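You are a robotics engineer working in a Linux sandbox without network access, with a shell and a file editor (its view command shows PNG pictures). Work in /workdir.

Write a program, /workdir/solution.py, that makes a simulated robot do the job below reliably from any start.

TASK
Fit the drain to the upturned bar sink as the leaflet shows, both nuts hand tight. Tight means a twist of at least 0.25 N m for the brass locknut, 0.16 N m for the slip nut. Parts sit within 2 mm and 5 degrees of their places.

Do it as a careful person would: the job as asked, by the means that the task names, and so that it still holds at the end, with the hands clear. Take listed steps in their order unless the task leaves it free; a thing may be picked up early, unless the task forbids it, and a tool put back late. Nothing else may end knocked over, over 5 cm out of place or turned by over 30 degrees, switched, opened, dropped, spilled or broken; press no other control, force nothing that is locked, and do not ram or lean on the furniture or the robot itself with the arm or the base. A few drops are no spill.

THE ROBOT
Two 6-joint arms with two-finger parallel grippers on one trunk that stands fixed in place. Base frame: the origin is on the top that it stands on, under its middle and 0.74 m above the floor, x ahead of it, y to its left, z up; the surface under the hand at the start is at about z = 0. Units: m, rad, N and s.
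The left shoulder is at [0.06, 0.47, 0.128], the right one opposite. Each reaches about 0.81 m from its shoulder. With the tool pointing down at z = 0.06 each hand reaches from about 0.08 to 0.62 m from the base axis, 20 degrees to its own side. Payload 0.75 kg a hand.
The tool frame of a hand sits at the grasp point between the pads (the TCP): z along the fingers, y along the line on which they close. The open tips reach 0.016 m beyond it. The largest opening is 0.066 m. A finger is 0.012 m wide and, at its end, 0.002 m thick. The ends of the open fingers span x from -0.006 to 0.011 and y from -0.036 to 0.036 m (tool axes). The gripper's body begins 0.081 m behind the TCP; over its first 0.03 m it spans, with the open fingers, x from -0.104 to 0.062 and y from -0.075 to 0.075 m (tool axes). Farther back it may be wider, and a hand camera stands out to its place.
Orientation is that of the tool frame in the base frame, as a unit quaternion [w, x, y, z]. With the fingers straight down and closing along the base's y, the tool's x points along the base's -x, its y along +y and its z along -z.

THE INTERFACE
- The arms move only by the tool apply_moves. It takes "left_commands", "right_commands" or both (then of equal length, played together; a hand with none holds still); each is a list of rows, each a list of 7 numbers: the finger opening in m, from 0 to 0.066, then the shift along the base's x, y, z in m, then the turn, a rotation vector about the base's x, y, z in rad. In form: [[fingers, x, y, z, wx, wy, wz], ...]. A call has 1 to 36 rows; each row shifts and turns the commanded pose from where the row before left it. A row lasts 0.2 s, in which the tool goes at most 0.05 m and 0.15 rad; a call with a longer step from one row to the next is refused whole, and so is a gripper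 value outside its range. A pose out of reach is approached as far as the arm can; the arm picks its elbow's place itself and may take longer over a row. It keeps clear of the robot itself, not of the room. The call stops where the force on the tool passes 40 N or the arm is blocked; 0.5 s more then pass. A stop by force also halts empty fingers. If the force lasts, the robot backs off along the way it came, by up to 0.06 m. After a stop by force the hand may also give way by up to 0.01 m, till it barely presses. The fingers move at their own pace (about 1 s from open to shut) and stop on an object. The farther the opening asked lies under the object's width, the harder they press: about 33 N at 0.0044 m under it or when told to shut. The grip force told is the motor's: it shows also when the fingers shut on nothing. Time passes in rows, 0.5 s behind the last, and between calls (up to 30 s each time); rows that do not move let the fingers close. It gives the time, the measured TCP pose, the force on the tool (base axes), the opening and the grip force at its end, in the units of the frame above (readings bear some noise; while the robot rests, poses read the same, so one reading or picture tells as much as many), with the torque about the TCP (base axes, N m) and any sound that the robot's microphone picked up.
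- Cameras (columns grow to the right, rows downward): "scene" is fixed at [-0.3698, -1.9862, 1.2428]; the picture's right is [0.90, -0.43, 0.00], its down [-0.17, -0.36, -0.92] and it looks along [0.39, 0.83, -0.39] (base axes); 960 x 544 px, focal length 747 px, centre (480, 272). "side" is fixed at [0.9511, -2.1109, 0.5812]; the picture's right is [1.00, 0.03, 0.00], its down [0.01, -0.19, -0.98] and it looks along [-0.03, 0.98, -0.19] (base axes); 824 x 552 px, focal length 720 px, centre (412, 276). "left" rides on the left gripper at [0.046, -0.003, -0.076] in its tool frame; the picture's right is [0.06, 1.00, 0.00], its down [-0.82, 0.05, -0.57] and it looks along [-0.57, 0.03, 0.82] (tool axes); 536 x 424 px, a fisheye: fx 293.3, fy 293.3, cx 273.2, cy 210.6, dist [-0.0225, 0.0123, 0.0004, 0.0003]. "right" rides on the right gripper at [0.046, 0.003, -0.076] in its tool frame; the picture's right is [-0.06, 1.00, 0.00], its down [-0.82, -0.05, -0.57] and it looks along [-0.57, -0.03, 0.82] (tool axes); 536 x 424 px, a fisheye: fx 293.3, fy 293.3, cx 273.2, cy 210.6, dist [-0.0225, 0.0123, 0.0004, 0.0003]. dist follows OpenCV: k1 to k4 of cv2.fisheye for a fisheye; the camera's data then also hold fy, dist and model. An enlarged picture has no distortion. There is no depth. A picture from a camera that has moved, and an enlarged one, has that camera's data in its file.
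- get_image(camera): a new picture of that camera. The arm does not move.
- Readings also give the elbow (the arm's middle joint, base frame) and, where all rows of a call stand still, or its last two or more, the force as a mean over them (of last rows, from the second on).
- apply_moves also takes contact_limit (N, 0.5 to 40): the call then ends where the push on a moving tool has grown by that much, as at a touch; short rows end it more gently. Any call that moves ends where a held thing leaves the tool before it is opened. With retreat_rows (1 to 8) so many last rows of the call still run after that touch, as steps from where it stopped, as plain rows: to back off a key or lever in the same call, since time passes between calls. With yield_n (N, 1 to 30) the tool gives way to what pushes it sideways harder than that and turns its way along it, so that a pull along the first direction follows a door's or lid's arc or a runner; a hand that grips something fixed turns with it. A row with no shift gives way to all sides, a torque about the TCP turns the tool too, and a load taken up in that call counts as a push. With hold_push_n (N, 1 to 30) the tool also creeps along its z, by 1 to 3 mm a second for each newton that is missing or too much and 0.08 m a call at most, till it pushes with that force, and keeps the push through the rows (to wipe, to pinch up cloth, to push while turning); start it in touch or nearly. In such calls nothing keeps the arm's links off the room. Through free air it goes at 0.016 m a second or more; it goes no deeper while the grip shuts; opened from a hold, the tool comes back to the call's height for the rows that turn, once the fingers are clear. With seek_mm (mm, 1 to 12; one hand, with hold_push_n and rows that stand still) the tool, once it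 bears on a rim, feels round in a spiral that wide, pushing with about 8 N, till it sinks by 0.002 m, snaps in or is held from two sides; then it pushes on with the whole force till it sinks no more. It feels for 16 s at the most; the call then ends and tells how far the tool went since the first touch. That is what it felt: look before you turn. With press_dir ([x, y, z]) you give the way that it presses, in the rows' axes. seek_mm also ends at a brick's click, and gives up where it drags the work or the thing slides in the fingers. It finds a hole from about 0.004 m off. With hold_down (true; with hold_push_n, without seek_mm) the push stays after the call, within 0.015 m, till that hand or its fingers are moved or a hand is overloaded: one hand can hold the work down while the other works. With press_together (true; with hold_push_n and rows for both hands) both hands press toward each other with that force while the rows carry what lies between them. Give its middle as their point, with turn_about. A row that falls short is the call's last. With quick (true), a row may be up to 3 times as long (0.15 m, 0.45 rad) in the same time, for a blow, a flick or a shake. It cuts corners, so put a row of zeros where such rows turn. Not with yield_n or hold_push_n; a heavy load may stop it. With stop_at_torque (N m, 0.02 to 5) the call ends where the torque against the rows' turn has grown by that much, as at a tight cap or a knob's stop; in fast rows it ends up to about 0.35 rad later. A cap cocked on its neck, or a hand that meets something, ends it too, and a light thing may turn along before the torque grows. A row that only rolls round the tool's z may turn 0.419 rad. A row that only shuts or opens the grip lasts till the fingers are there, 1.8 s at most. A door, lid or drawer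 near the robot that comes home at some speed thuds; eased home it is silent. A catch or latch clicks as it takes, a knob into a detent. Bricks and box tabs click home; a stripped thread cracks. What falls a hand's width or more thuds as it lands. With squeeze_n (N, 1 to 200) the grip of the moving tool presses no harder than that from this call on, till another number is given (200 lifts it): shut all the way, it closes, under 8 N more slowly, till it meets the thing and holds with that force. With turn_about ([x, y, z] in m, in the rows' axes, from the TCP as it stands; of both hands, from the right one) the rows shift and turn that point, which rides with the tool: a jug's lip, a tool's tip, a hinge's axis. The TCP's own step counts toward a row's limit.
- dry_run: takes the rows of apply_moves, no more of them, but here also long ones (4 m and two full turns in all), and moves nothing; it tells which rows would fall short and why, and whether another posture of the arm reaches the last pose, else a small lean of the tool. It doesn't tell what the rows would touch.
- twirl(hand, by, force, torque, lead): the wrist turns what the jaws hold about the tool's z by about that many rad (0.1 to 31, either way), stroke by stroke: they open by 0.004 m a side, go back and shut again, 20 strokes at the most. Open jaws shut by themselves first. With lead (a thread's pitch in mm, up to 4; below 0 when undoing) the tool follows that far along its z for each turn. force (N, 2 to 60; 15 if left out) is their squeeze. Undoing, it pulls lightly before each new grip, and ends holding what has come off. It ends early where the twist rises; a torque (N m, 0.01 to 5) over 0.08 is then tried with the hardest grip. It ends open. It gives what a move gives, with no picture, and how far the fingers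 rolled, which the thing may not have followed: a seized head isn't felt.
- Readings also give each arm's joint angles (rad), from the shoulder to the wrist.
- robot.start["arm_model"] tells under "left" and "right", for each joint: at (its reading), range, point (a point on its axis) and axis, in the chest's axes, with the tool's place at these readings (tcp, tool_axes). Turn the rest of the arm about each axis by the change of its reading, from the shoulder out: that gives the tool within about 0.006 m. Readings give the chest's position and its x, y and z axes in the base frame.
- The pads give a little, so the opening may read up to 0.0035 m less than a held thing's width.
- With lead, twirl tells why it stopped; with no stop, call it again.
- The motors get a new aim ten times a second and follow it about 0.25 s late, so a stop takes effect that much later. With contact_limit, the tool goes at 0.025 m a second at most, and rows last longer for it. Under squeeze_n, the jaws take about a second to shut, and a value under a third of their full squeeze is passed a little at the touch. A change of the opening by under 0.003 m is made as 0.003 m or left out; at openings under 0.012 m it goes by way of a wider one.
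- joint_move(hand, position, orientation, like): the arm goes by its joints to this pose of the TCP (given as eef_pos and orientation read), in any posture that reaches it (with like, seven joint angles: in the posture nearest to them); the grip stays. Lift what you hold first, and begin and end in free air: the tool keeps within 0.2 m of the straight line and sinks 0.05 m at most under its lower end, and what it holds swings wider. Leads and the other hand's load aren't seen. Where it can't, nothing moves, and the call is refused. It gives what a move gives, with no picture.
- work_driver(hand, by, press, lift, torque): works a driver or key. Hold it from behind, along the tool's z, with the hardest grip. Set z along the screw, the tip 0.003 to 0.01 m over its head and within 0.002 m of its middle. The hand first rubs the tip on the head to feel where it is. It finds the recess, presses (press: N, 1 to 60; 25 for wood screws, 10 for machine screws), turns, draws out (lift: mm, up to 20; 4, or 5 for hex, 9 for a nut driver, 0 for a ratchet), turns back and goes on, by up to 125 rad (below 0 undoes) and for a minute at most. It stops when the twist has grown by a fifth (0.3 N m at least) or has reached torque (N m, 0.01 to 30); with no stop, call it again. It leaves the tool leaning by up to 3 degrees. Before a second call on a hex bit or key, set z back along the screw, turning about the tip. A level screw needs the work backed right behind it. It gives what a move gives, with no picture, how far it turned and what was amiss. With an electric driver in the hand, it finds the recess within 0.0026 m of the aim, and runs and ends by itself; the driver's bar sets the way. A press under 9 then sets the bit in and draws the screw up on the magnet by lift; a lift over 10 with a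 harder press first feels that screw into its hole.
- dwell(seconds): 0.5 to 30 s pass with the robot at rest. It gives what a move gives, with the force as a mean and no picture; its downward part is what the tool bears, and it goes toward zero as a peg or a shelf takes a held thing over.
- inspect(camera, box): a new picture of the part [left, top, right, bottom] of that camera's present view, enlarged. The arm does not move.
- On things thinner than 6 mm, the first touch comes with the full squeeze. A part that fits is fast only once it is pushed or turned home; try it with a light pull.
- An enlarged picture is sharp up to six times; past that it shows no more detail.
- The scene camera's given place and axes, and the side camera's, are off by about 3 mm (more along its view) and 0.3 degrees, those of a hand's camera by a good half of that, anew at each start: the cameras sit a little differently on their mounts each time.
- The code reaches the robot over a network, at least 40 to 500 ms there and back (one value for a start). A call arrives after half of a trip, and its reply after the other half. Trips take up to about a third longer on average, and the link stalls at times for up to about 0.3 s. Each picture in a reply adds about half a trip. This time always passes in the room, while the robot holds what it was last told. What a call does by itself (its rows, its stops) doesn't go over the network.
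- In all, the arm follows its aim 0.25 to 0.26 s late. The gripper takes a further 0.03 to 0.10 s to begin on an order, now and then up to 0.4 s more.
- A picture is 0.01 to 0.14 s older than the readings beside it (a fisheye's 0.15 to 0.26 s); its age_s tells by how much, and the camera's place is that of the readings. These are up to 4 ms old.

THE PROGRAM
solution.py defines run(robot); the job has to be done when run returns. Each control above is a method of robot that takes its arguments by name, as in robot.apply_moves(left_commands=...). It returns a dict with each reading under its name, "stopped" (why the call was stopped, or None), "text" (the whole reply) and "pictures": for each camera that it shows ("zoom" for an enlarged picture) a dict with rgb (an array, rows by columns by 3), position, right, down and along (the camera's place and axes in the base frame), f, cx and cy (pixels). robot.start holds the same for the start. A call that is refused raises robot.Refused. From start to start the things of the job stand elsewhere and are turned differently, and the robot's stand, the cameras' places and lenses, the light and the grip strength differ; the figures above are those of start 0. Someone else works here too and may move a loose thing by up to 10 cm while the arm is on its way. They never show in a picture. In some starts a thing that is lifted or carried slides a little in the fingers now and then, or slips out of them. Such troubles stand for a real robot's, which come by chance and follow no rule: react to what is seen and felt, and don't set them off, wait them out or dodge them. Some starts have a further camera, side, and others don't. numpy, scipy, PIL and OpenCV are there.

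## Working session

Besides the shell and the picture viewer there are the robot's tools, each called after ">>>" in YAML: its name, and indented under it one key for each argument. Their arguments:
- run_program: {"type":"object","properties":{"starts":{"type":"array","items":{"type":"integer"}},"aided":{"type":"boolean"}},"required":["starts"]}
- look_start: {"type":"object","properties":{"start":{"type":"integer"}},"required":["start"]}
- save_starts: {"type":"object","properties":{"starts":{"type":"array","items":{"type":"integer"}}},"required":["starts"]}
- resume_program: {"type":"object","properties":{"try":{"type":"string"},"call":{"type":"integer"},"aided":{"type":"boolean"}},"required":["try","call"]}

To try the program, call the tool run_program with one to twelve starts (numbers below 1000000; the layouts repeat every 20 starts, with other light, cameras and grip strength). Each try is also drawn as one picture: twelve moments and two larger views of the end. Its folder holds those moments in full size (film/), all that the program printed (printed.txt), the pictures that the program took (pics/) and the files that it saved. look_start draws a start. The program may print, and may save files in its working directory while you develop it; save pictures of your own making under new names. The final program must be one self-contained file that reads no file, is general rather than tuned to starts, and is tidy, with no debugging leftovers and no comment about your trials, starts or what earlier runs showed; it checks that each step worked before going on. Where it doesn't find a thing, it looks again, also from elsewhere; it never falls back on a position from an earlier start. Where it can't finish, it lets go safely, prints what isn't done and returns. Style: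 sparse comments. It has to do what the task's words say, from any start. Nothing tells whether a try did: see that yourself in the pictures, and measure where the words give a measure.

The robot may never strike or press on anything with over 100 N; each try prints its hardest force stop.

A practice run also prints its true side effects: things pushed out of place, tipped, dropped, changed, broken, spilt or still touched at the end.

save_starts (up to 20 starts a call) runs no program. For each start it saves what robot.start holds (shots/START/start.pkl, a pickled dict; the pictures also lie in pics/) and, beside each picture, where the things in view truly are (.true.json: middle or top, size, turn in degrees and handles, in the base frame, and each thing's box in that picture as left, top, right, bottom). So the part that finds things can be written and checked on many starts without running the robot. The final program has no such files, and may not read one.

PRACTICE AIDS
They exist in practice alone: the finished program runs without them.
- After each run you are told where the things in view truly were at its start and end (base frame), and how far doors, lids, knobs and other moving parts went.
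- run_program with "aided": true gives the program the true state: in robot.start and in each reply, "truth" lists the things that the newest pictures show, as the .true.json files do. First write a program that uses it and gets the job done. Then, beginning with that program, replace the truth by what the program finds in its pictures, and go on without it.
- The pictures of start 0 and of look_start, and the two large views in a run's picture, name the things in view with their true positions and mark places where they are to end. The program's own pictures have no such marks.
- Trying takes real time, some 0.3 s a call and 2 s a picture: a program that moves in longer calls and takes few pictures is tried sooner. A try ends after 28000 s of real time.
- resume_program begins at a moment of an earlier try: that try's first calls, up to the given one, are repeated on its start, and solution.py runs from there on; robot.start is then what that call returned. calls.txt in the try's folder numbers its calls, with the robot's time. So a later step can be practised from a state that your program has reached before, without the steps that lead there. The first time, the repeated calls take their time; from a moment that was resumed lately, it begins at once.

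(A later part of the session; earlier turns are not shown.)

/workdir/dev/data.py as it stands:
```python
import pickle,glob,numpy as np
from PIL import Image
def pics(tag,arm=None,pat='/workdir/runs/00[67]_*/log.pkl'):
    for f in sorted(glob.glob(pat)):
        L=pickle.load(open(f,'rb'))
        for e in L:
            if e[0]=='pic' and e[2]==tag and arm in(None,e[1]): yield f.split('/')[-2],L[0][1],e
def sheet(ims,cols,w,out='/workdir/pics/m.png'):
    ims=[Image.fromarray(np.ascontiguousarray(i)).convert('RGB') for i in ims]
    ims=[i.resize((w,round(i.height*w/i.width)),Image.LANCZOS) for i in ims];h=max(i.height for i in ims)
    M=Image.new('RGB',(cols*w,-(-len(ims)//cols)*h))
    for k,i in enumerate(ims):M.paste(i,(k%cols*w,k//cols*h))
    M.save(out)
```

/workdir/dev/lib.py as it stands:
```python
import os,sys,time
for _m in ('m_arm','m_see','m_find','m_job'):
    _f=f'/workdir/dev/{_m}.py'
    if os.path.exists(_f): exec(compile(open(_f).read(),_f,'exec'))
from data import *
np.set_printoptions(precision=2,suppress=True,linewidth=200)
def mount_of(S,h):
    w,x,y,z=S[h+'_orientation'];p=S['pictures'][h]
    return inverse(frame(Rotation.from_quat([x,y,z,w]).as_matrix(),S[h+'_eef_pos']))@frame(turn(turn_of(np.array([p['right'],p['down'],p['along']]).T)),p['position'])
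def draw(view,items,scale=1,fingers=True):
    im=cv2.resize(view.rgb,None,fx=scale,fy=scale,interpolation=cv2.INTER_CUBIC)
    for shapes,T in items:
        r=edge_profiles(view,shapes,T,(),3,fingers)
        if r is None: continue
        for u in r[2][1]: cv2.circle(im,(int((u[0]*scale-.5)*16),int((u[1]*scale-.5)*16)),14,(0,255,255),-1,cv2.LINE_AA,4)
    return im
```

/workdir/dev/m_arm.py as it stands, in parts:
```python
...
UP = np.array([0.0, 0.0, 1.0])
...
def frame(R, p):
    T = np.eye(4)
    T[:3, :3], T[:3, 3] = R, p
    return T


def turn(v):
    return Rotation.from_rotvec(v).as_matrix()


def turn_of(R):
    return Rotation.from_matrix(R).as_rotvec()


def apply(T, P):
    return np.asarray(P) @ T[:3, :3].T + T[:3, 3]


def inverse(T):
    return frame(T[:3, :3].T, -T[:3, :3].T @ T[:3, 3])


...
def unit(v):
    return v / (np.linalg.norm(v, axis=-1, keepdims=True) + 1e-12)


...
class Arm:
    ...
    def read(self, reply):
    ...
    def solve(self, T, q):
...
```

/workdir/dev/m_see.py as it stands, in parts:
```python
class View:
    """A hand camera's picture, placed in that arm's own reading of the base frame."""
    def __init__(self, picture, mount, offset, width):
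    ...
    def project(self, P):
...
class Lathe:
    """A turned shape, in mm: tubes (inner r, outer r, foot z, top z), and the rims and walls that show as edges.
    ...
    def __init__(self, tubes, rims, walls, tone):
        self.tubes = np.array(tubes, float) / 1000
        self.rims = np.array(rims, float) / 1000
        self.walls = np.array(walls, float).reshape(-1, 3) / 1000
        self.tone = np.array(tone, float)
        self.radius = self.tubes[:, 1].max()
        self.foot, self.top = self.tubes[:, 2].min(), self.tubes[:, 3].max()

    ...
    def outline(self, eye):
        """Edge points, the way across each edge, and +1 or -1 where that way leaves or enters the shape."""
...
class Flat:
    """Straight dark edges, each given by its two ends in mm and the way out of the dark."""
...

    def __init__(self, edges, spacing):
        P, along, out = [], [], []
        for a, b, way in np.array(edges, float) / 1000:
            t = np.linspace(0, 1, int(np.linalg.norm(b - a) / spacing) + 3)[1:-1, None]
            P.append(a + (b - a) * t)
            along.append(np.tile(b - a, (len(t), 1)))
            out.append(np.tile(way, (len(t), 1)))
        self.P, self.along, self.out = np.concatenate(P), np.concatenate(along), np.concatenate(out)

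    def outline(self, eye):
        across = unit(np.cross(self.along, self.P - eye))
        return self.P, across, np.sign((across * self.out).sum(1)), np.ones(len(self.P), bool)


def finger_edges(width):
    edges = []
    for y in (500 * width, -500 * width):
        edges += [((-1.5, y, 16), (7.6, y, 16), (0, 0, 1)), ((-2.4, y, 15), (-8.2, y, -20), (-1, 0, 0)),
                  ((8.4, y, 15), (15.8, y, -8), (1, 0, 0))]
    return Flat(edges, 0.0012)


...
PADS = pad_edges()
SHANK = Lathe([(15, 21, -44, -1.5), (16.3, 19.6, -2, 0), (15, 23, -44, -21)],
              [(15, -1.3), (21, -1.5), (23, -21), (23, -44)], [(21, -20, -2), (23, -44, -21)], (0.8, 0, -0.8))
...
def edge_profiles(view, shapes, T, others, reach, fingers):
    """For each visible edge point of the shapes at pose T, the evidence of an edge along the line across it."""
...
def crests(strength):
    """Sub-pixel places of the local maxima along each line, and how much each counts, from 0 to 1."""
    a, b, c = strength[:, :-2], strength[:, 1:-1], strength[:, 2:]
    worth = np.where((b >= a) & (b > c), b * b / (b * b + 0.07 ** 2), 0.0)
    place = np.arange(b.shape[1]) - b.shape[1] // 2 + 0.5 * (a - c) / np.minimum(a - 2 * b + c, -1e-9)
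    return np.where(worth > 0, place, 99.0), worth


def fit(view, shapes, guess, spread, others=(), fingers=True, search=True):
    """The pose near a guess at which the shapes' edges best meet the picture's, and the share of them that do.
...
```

View /workdir/pics/m.png

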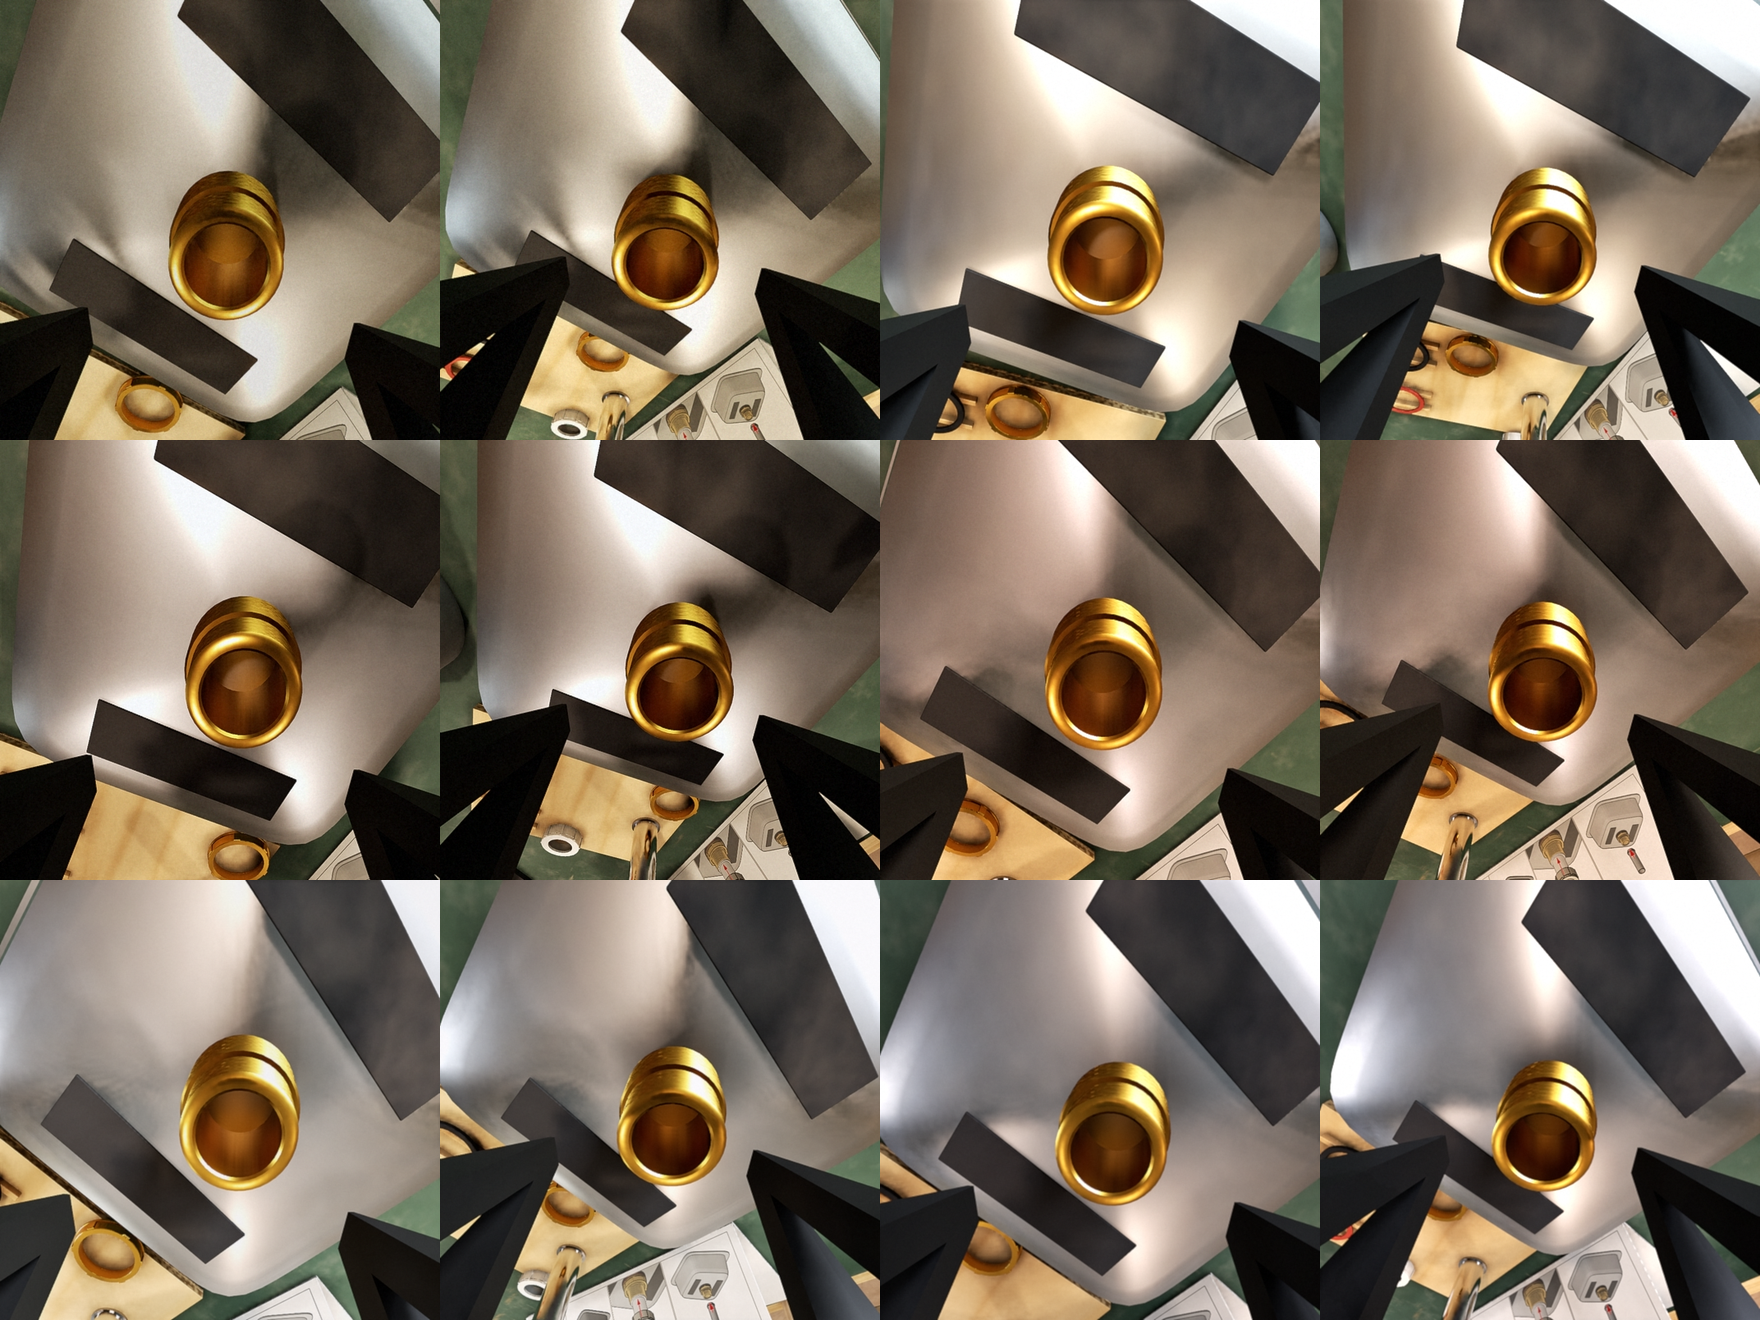

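```bash
cd /workdir/dev && cat >> lib.py <<'EOF'
_off={}
def views(tag,arm=None):
    for name,S,e in pics(tag,arm):
        _,h,_,full,zoom,pose,width,truth=e
        M=mount_of(S,h)
        v=View(full,M,np.zeros(3),width)
        T,s=fit(v,[finger_edges(width)],v.tool,[.002]*3+[0]*3,fingers=False)
        off=v.tool[:3,:3].T@(v.tool[:3,3]-T[:3,3])
        yield name,View(full,M,off,width),(View(zoom,M,off,width) if zoom else None),truth
def rv(T): return np.degrees(turn_of(T[:3,:3]))
EOF
cat > t2.py <<'EOF'
from lib import *
ims=[]
for name,vf,vz,truth in views('sink'):
    c=np.array(truth['sink']['centre']);c[2]=.151
    G=frame(np.eye(3),c)
    t=time.time()
    T,s=fit(vf,[PADS,SHANK],G,[.008]*3+[.05]*3)
    t1=time.time()-t
    T2,s2=fit(vz,[PADS,SHANK],T,[.002]*3+[.02]*3)
    T3,s3=fit(vz,[PADS],T2,[.002]*3+[.02]*3,others=[(SHANK,T2)],search=False)
    print(name,(T[:3,3]-c)*1e3,rv(T),round(s,2),'|',(T2[:3,3]-T[:3,3])*1e3,rv(T2)-rv(T),round(s2,2),'|',(T3[:3,3]-T2[:3,3])*1e3,rv(T3)-rv(T2),round(s3,2),round(t1,2))
    ims.append(draw(vz,[([PADS,SHANK],T3)],2))
sheet([i[300:900,250:850] for i in ims[:6]],3,600)
EOF
python3 t2.py
```

```text
006_start0 [ 4.91 -2.83  1.24] [ 0.82 -1.53  1.32] 0.76 | [-0.24  1.47  0.65] [-0.1   0.26 -0.03] 0.63 | [-0.7  -1.1   0.55] [ 0.95 -0.16  0.08] 0.72 0.11
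006_start0 [ 4.28 -1.05  1.99] [ 1.12 -0.77  1.23] 0.77 | [-0.29 -0.24  0.35] [-0.01 -0.25  0.12] 0.67 | [-0.98 -0.6   0.25] [ 0.53 -0.34 -0.13] 0.75 0.09
006_start5 [ 0.93 -2.71 -1.83] [ 0.72 -1.04  3.54] 0.77 | [0.3  0.22 0.81] [-0.14  0.13  0.07] 0.64 | [-0.63 -0.52  0.08] [ 0.37 -0.61  0.15] 0.69 0.08
006_start5 [-0.07 -2.59 -1.93] [ 0.83 -0.86  3.52] 0.68 | [0.05 0.06 0.46] [-0.07 -0.07  0.05] 0.67 | [-0.35  0.04 -0.25] [-0.08 -0.4   0.03] 0.78 0.08
007_start1 [ 7.61  4.33 -0.61] [ 2.56 -0.69  0.88] 0.78 | [0.06 0.37 0.73] [-0.2  -0.02 -0.09] 0.63 | [-0.36 -1.34  0.89] [ 1.17 -0.39  0.05] 0.72 0.09
007_start1 [ 6.98  3.09 -0.73] [ 2.46 -0.59  0.77] 0.7 | [ 0.08 -0.01  0.35] [ 0.05 -0.13  0.11] 0.66 | [-0.81 -0.22  0.12] [ 0.17 -0.5  -0.05] 0.75 0.09
007_start12 [ 0.63  1.41 -0.98] [1.29 1.01 2.57] 0.77 | [-0.09  0.26  0.97] [-0.16 -0.03 -0.12] 0.67 | [-0.6  -1.18  0.36] [ 0.91 -0.29  0.22] 0.73 0.08
007_start12 [ 0.91  0.64 -1.  ] [1.28 1.24 2.64] 0.72 | [ 0.11 -0.01  0.31] [ 0.03 -0.17  0.12] 0.64 | [-0.91 -0.53  0.22] [ 0.44 -0.35 -0.12] 0.76 0.09
007_start14 [8.04 4.86 0.24] [ 3.49 -1.19 -1.03] 0.77 | [-0.59  0.72 -0.05] [ 0.07 -0.14  0.13] 0.62 | [ 0.36  0.23 -0.51] [-0.34  0.04 -0.13] 0.54 0.09
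007_start14 [ 6.77  2.39 -0.66] [ 3.65 -1.15 -1.4 ] 0.68 | [-0.03  0.29 -0.42] [ 0.15 -0.02  0.11] 0.62 | [-1.12 -0.67  0.27] [ 0.57 -0.27 -0.13] 0.76 0.09
007_start17 [ 5.9  -0.94 -2.32] [ 2.16 -3.2   0.05] 0.82 | [-0.24 -0.22  1.08] [-0.15  0.02  0.03] 0.62 | [-0.51 -0.73  0.46] [ 0.68 -0.17 -0.03] 0.7 0.08
007_start17 [ 3.14 -2.61 -2.06] [ 2.17 -2.91 -0.31] 0.72 | [0.04 0.14 0.34] [-0.02 -0.1  -0.07] 0.71 | [-0.58 -0.22 -0.02] [ 0.22 -0.35 -0.05] 0.78 0.09
007_start19 [ 0.2   4.52 -2.74] [1.08 2.79 1.71] 0.79 | [-0.01  0.44  1.07] [-0.12 -0.12 -0.02] 0.63 | [-0.61 -1.07  0.35] [ 0.82 -0.34  0.25] 0.73 0.09
007_start19 [ 2.41  4.49 -2.33] [1.18 3.06 2.1 ] 0.73 | [ 0.02 -0.01  0.37] [ 0.03 -0.21  0.11] 0.67 | [-0.77 -0.47  0.21] [ 0.37 -0.41 -0.06] 0.75 0.08
007_start23 [ 3.92 -8.66  0.15] [-0.77 -2.26  0.35] 0.75 | [-0.05  0.38  0.91] [-0.14 -0.06  0.08] 0.6 | [-0.33 -0.43  0.31] [ 0.4  -0.05 -0.08] 0.72 0.09
007_start23 [ 1.95 -8.06 -0.58] [-0.67 -1.96  0.33] 0.69 | [0.01 0.3  0.57] [-0.17 -0.15 -0.17] 0.7 | [-0.39 -0.14 -0.07] [ 0.14 -0.38 -0.05] 0.81 0.08
007_start7 [ 6.73  3.45 -1.04] [ 2.9  -0.97 -1.59] 0.81 | [-0.57  0.32  0.54] [-0.21  0.19 -0.1 ] 0.6 | [-0.37 -0.81  0.39] [ 0.69 -0.16  0.07] 0.73 0.1
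007_start7 [ 5.14  1.64 -1.45] [ 2.79 -0.38 -1.85] 0.73 | [ 0.01 -0.05  0.72] [ 0.01 -0.2  -0.  ] 0.71 | [-0.65 -0.34  0.06] [ 0.31 -0.44 -0.06] 0.8 0.08
007_start8 [11.66  2.21 -3.31] [ 3.58 -3.37 -3.13] 0.77 | [0.11 0.49 0.77] [-0.26 -0.02 -0.18] 0.63 | [-0.43 -1.1   0.64] [ 0.95 -0.27  0.11] 0.71 0.09
007_start8 [ 8.66  0.57 -3.71] [ 3.46 -3.22 -3.61] 0.72 | [0.16 0.11 0.46] [-0.03 -0.04  0.01] 0.67 | [-0.63 -0.48  0.19] [ 0.45 -0.49 -0.13] 0.79 0.09
```

View /workdir/pics/m.png

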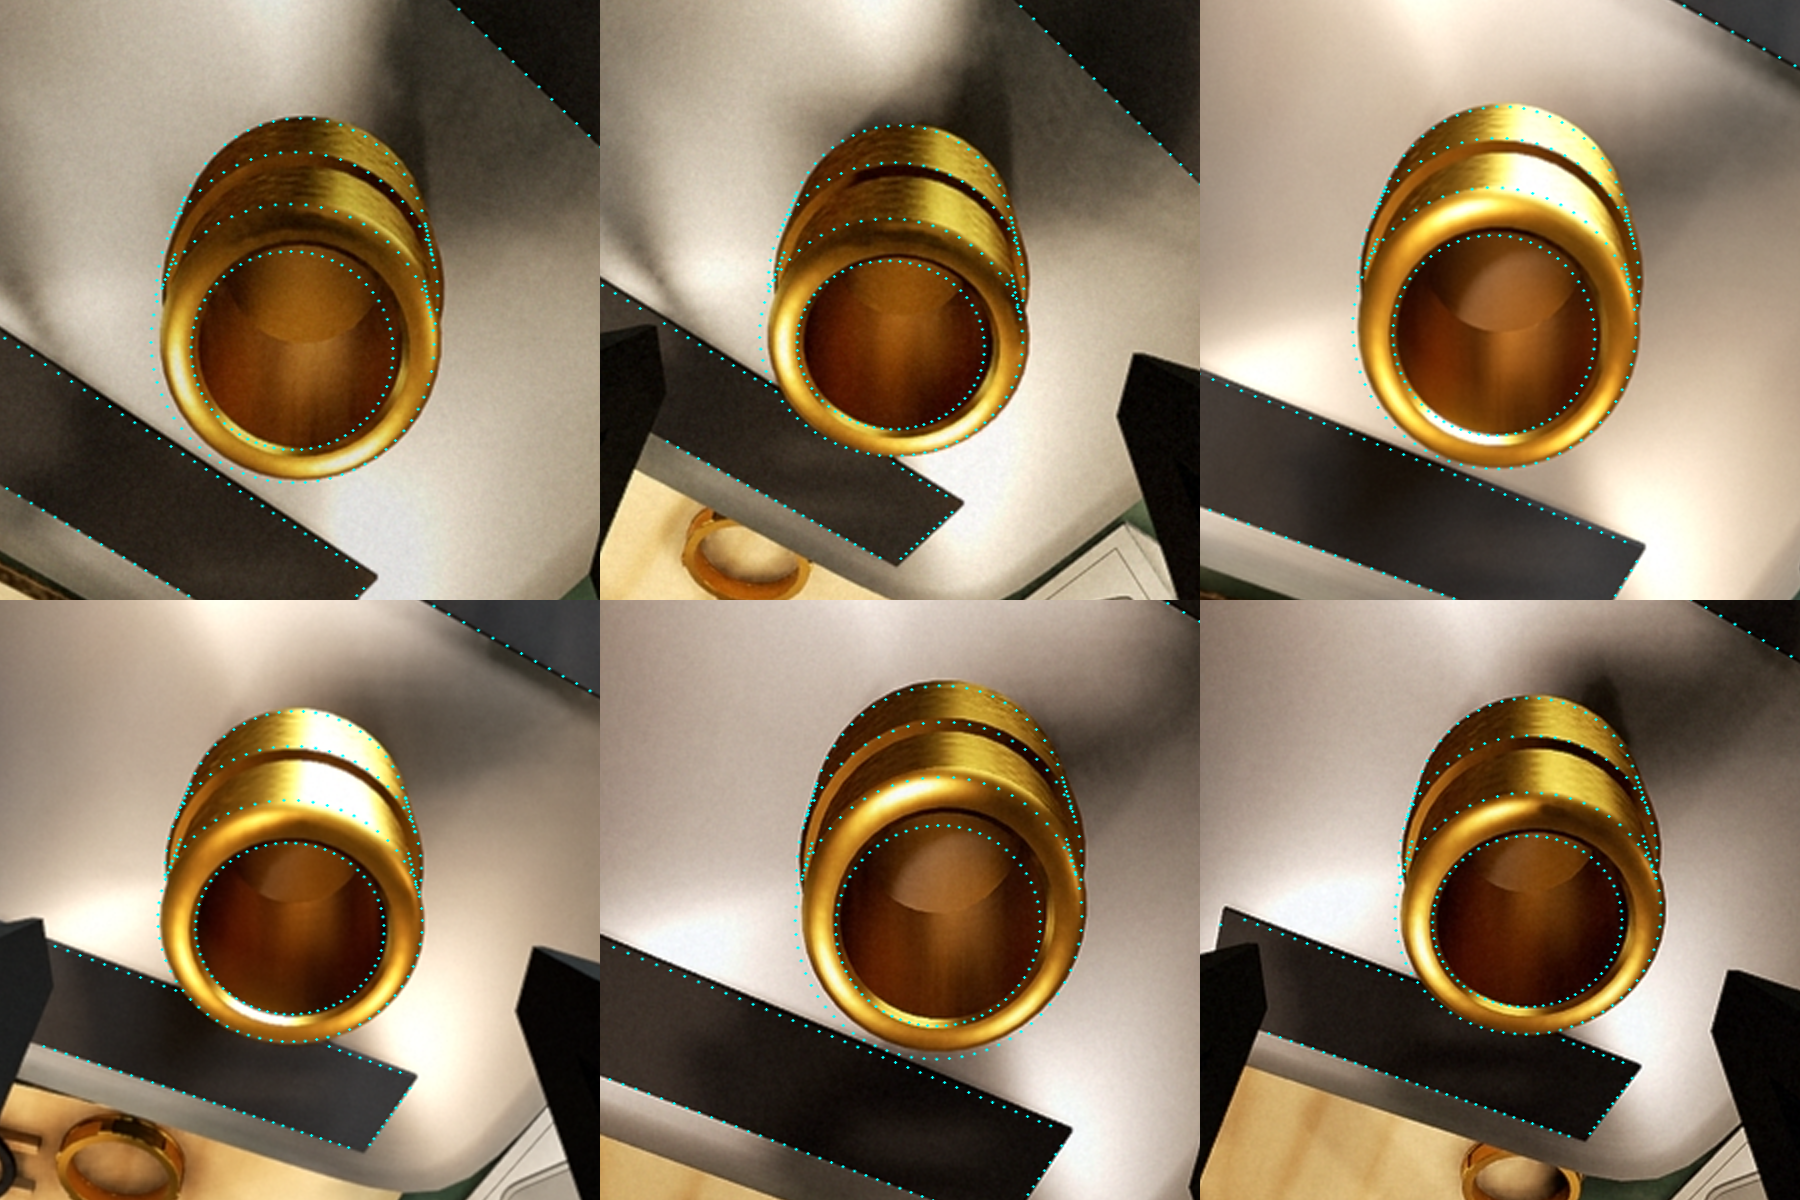

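```bash
cd /workdir/dev && cat > t3.py <<'EOF'
from lib import *
ims=[]
for tag in ['gasket','washer','nut','locknut','tailpiece']:
  for k,(name,S,e) in enumerate(pics(tag)):
    if k in (0,1,3,9): ims.append(e[4]['rgb'])
sheet(ims,4,440)
EOF
python3 t3.py
```

```text
(no output)
```

View /workdir/pics/m.png

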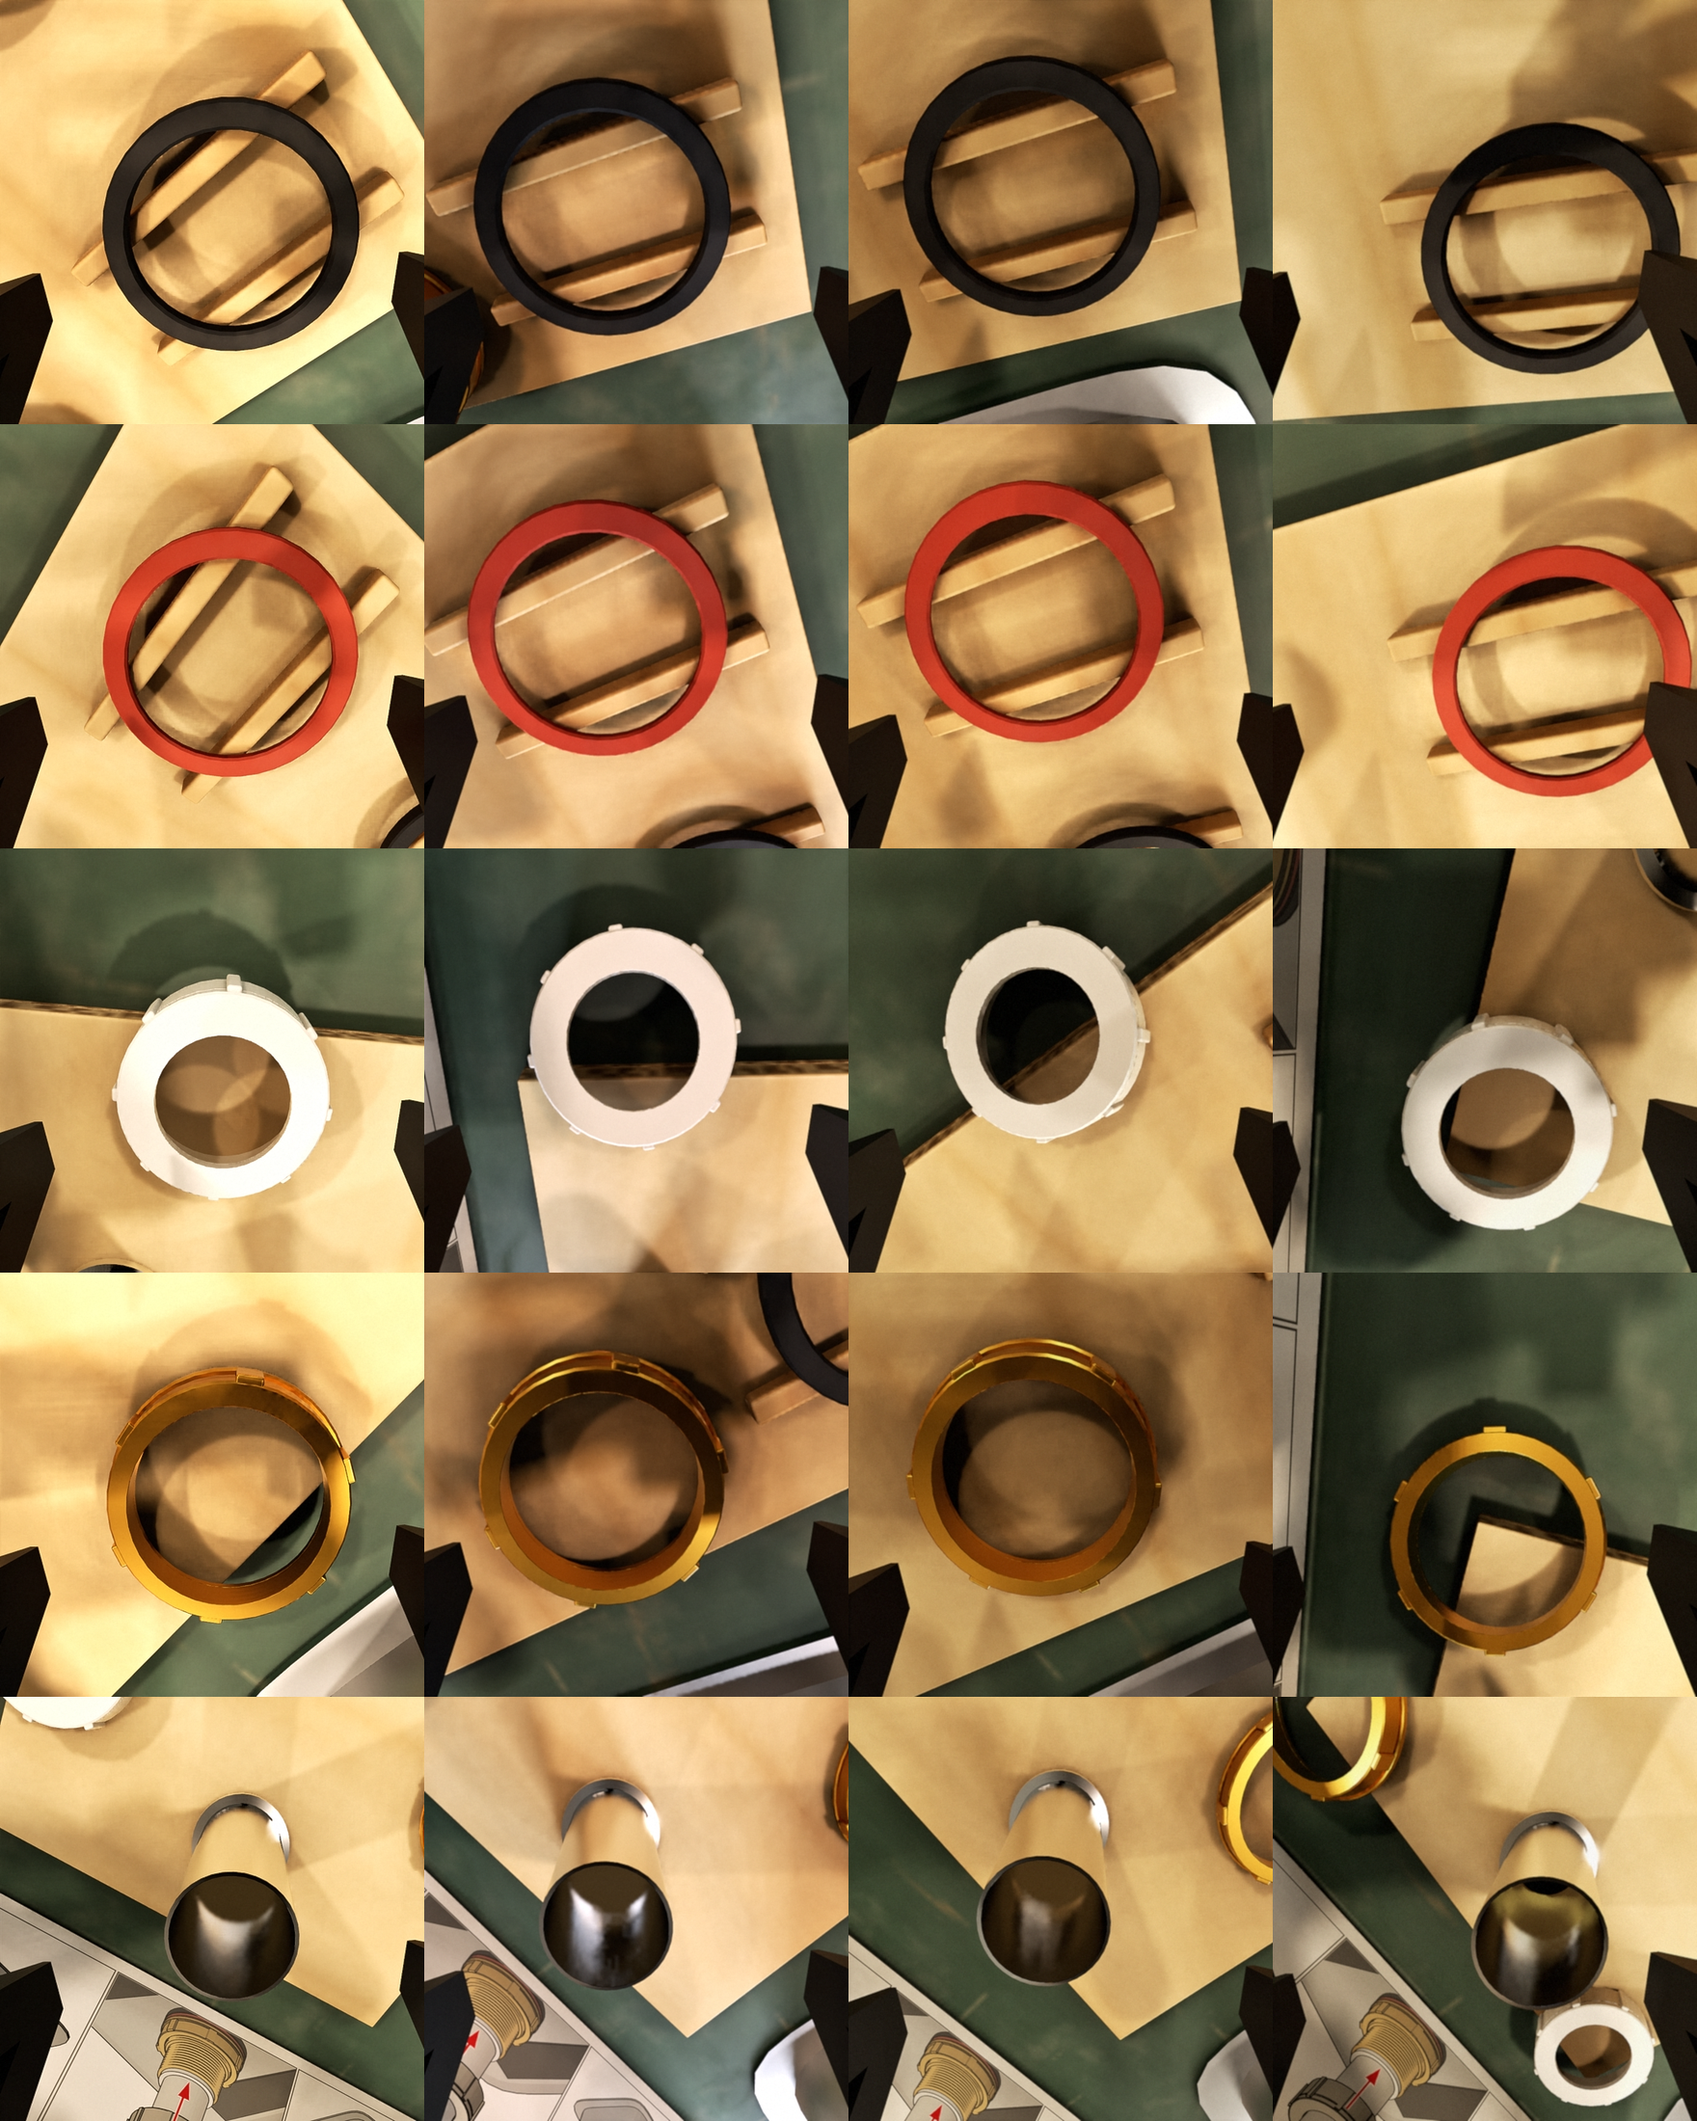

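```bash
cd /workdir/dev && python3 - <<'EOF'
import re
s=open('m_see.py').read()
s=s.replace('''    def __init__(self, edges, spacing):
        P, along, out = [], [], []''','''    def __init__(self, edges, spacing, thickness=0.0):
        self.thickness = thickness
        P, along, out = [], [], []''')
s=s.replace('''        across = unit(np.cross(self.along, self.P - eye))
        return self.P, across, np.sign((across * self.out).sum(1)), np.ones(len(self.P), bool)''','''        P = self.P - UP * self.thickness * (((eye - self.P) * self.out).sum(1) > 0)[:, None]
        across = unit(np.cross(self.along, P - eye))
        return P, across, np.sign((across * self.out).sum(1)), np.ones(len(P), bool)''')
open('m_see.py','w').write(s)
EOF
cat > cal.py <<'EOF'
from lib import *
def observe(view,shapes,T,tol=0.8,others=()):
    eye=apply(inverse(T),view.eye)
    r=edge_profiles(view,shapes,T,others,6,True)
    strength,J,(P,uv,normal)=r
    place,worth=crests(strength)
    weight=worth/(1+(place/tol)**2)**2
    pick=weight.argmax(1);rows=np.arange(len(J))
    allP=apply(T,np.concatenate([s.outline(eye)[0] for s in shapes]))
    idx=np.array([np.argmin(((allP-p)**2).sum(1)) for p in P])
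    return J,place[rows,pick],weight[rows,pick],idx,uv,normal
def calibrate(make,theta,data,spread,iters=8,prior=2.0,tols=(3,2.5,2,1.5,1,1,.8,.8,.7,.7,.7,.7)):
    names=list(theta);th=np.array([theta[n] for n in names],float)
    Ts=[d[1] for d in data]
    for it in range(iters):
        mk=lambda t: make(**dict(zip(names,t)))
        shapes=mk(th);pert=[mk(th+.01*np.eye(len(th))[k]) for k in range(len(th))]
        H=np.eye(len(th))/prior**2;g=np.zeros(len(th));sup=[];back=[]
        for i,(view,_) in enumerate(data):
            if it==0: Ts[i],s=fit(view,shapes,Ts[i],spread,search=False)
            T=Ts[i];eye=apply(inverse(T),view.eye)
            J,r,w,idx,uv,normal=observe(view,shapes,T,tols[it]);sup.append((w>.3).mean())
            A=np.stack([((view.project(apply(T,np.concatenate([s.outline(eye)[0] for s in p]))[idx])-uv)*normal).sum(1)/.01 for p in pert],1)
            A[np.abs(A)>20]=0
            Hxx=J.T@(J*w[:,None])+np.diag(1/(np.array(spread)+1e-9)**2);Hxt=J.T@(A*w[:,None]);gx=J.T@(w*r)
            H+=A.T@(A*w[:,None])-Hxt.T@np.linalg.solve(Hxx,Hxt);g+=A.T@(w*r)-Hxt.T@np.linalg.solve(Hxx,gx)
            back.append((Hxx,Hxt,gx))
        d=np.linalg.solve(H,g);th+=d
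        for i,(Hxx,Hxt,gx) in enumerate(back):
            x=np.linalg.solve(Hxx,gx-Hxt@d);Ts[i]=frame(turn(x[3:])@Ts[i][:3,:3],Ts[i][:3,3]+x[:3])
        print(it,{n:round(v,2) for n,v in zip(names,th)},round(np.mean(sup),3))
    print('sd',np.sqrt(np.diag(np.linalg.inv(H))))
    return mk(th),Ts
EOF
cat > c1.py <<'EOF'
from cal import *
def make(y0,y1,zp,thick,bore,zb,ro,zo,rl,zl,zf,x=54):
    edges=[]
    for s in (1,-1):
        edges += [((-52, s * y, zp), (52, s * y, zp), (0, s * out, 0)) for y, out in ((y0, -1), (y1, 1))]
        edges += [((x * k, s * 46, zp), (x * k, s * 74, zp), (k, 0, 0)) for k in (1, -1)]
    F=Flat(edges,.003,thick/1000)
    L=Lathe([(bore, ro, zf, zo), (bore, rl, zf, zl)],[(bore, zb), (ro, zo), (rl, zl), (rl, zf)], [(rl, -43, -22)], (0.8, 0, -0.8))
    return [F,L]
data=[]
for name,vf,vz,truth in views('sink'):
    c=np.array(truth['sink']['centre']);c[2]=.151
    T,s=fit(vf,[PADS,SHANK],frame(np.eye(3),c),[.008]*3+[.05]*3)
    T,s=fit(vz,[PADS,SHANK],T,[.002]*3+[.02]*3)
    data+=[(vz,T),(vf,T)]
mk=lambda **k: make(zf=-44,**k)
sh,Ts=calibrate(mk,dict(y0=45,y1=75,zp=-42.8,thick=1.2,bore=15.5,zb=-2,ro=20.5,zo=-2,rl=23,zl=-21),data,[.003]*3+[.03]*3,iters=10)
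for k in range(0,len(Ts),2): print((Ts[k][:3,3]-Ts[k+1][:3,3])*1e3,rv(Ts[k])-rv(Ts[k+1]))
sheet([draw(data[k][0],[(sh,Ts[k])],2)[300:900,250:850] for k in range(0,12,2)],3,600)
EOF
python3 c1.py; python3 - <<'EOF'
import sys;sys.path.insert(0,'/workdir/dev')
from data import *
for tag in ['gasket','washer','nut','locknut','tailpiece']:
    print([ (e[7][tag]['size'],e[7][tag]['foot_top_z']) for n,S,e in pics(tag)][:4])
EOF
```

```text
0 {'y0': np.float64(44.48), 'y1': np.float64(74.78), 'zp': np.float64(-42.21), 'thick': np.float64(0.86), 'bore': np.float64(15.36), 'zb': np.float64(-0.39), 'ro': np.float64(20.36), 'zo': np.float64(0.29), 'rl': np.float64(22.83), 'zl': np.float64(-18.16)} 0.959
1 {'y0': np.float64(44.37), 'y1': np.float64(74.75), 'zp': np.float64(-42.05), 'thick': np.float64(0.71), 'bore': np.float64(15.3), 'zb': np.float64(0.11), 'ro': np.float64(20.35), 'zo': np.float64(1.22), 'rl': np.float64(22.79), 'zl': np.float64(-17.13)} 0.968
2 {'y0': np.float64(44.38), 'y1': np.float64(74.75), 'zp': np.float64(-42.01), 'thick': np.float64(0.77), 'bore': np.float64(15.19), 'zb': np.float64(0.32), 'ro': np.float64(20.4), 'zo': np.float64(1.37), 'rl': np.float64(22.8), 'zl': np.float64(-16.99)} 0.951
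3 {'y0': np.float64(44.38), 'y1': np.float64(74.75), 'zp': np.float64(-42.05), 'thick': np.float64(0.8), 'bore': np.float64(15.09), 'zb': np.float64(0.44), 'ro': np.float64(20.4), 'zo': np.float64(1.33), 'rl': np.float64(22.8), 'zl': np.float64(-16.99)} 0.923
4 {'y0': np.float64(44.38), 'y1': np.float64(74.75), 'zp': np.float64(-42.17), 'thick': np.float64(0.81), 'bore': np.float64(15.04), 'zb': np.float64(0.44), 'ro': np.float64(20.4), 'zo': np.float64(1.23), 'rl': np.float64(22.8), 'zl': np.float64(-17.05)} 0.845
5 {'y0': np.float64(44.38), 'y1': np.float64(74.74), 'zp': np.float64(-42.24), 'thick': np.float64(0.81), 'bore': np.float64(15.02), 'zb': np.float64(0.39), 'ro': np.float64(20.4), 'zo': np.float64(1.15), 'rl': np.float64(22.8), 'zl': np.float64(-17.09)} 0.846
6 {'y0': np.float64(44.38), 'y1': np.float64(74.74), 'zp': np.float64(-42.32), 'thick': np.float64(0.81), 'bore': np.float64(15.01), 'zb': np.float64(0.34), 'ro': np.float64(20.41), 'zo': np.float64(1.06), 'rl': np.float64(22.81), 'zl': np.float64(-17.14)} 0.791
7 {'y0': np.float64(44.37), 'y1': np.float64(74.74), 'zp': np.float64(-42.37), 'thick': np.float64(0.81), 'bore': np.float64(15.0), 'zb': np.float64(0.31), 'ro': np.float64(20.41), 'zo': np.float64(0.99), 'rl': np.float64(22.81), 'zl': np.float64(-17.18)} 0.79
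8 {'y0': np.float64(44.37), 'y1': np.float64(74.74), 'zp': np.float64(-42.44), 'thick': np.float64(0.81), 'bore': np.float64(15.0), 'zb': np.float64(0.26), 'ro': np.float64(20.43), 'zo': np.float64(0.91), 'rl': np.float64(22.81), 'zl': np.float64(-17.22)} 0.761
9 {'y0': np.float64(44.37), 'y1': np.float64(74.74), 'zp': np.float64(-42.48), 'thick': np.float64(0.8), 'bore': np.float64(15.0), 'zb': np.float64(0.22), 'ro': np.float64(20.44), 'zo': np.float64(0.84), 'rl': np.float64(22.81), 'zl': np.float64(-17.26)} 0.76
sd [0.03 0.03 0.15 0.07 0.02 0.16 0.02 0.16 0.02 0.16]
[-0.26  1.19  0.29] [ 0.11  0.2  -0.08]
[-0.18 -0.29  0.34] [ 0.04 -0.03  0.02]
[0.21 0.04 0.32] [-0.05 -0.08  0.02]
[0.11 0.03 0.3 ] [-0.05 -0.04  0.04]
[0.13 0.06 0.19] [-0.07 -0.1  -0.05]
[ 0.15 -0.01  0.2 ] [ 0.01 -0.06  0.02]
[0.1  0.17 0.63] [-0.06 -0.   -0.1 ]
[0.08 0.14 0.42] [-0.05 -0.02 -0.07]
[-0.41  0.56 -0.52] [ 0.12 -0.02 -0.1 ]
[-0.21  0.54 -0.2 ] [ 0.01  0.08 -0.12]
[-0.26 -0.36  0.78] [-0.02 -0.05 -0.08]
[0.16 0.11 0.28] [-0.02 -0.01 -0.08]
[0.22 0.22 0.66] [ 0.08  0.06 -0.2 ]
[-0.02  0.09  0.39] [-0.01 -0.17 -0.14]
[-0.08  0.37  0.72] [-0.03 -0.11 -0.18]
[0.06 0.23 0.57] [-0.13 -0.05 -0.11]
[-0.35  0.19  0.21] [-0.06  0.33 -0.34]
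[ 0.12 -0.02  0.69] [ 0.02 -0.05 -0.19]
[0.11 0.28 0.53] [-0.13 -0.09 -0.07]
[0.1  0.14 0.38] [-0.06 -0.08 -0.04]
[([0.06, 0.06, 0.005], [0.02, 0.025]), ([0.06, 0.06, 0.005], [0.02, 0.025]), ([0.06, 0.06, 0.005], [0.02, 0.025]), ([0.06, 0.06, 0.005], [0.02, 0.025])]
[([0.06, 0.06, 0.003], [0.02, 0.023]), ([0.06, 0.06, 0.003], [0.02, 0.023]), ([0.06, 0.06, 0.003], [0.02, 0.023]), ([0.06, 0.06, 0.003], [0.02, 0.023])]
[([0.051, 0.051, 0.019], [0.012, 0.031]), ([0.051, 0.051, 0.019], [-0.001, 0.037]), ([0.051, 0.051, 0.019], [0.012, 0.031]), ([0.051, 0.051, 0.019], [-0.004, 0.042])]
[([0.06, 0.06, 0.013], [0.012, 0.025]), ([0.06, 0.06, 0.013], [0.012, 0.025]), ([0.06, 0.06, 0.013], [0.012, 0.025]), ([0.06, 0.06, 0.013], [0.012, 0.025])]
[([0.038, 0.038, 0.108], [0.004, 0.112]), ([0.038, 0.038, 0.108], [0.004, 0.112]), ([0.038, 0.038, 0.108], [0.004, 0.112]), ([0.038, 0.038, 0.108], [0.004, 0.112])]
```

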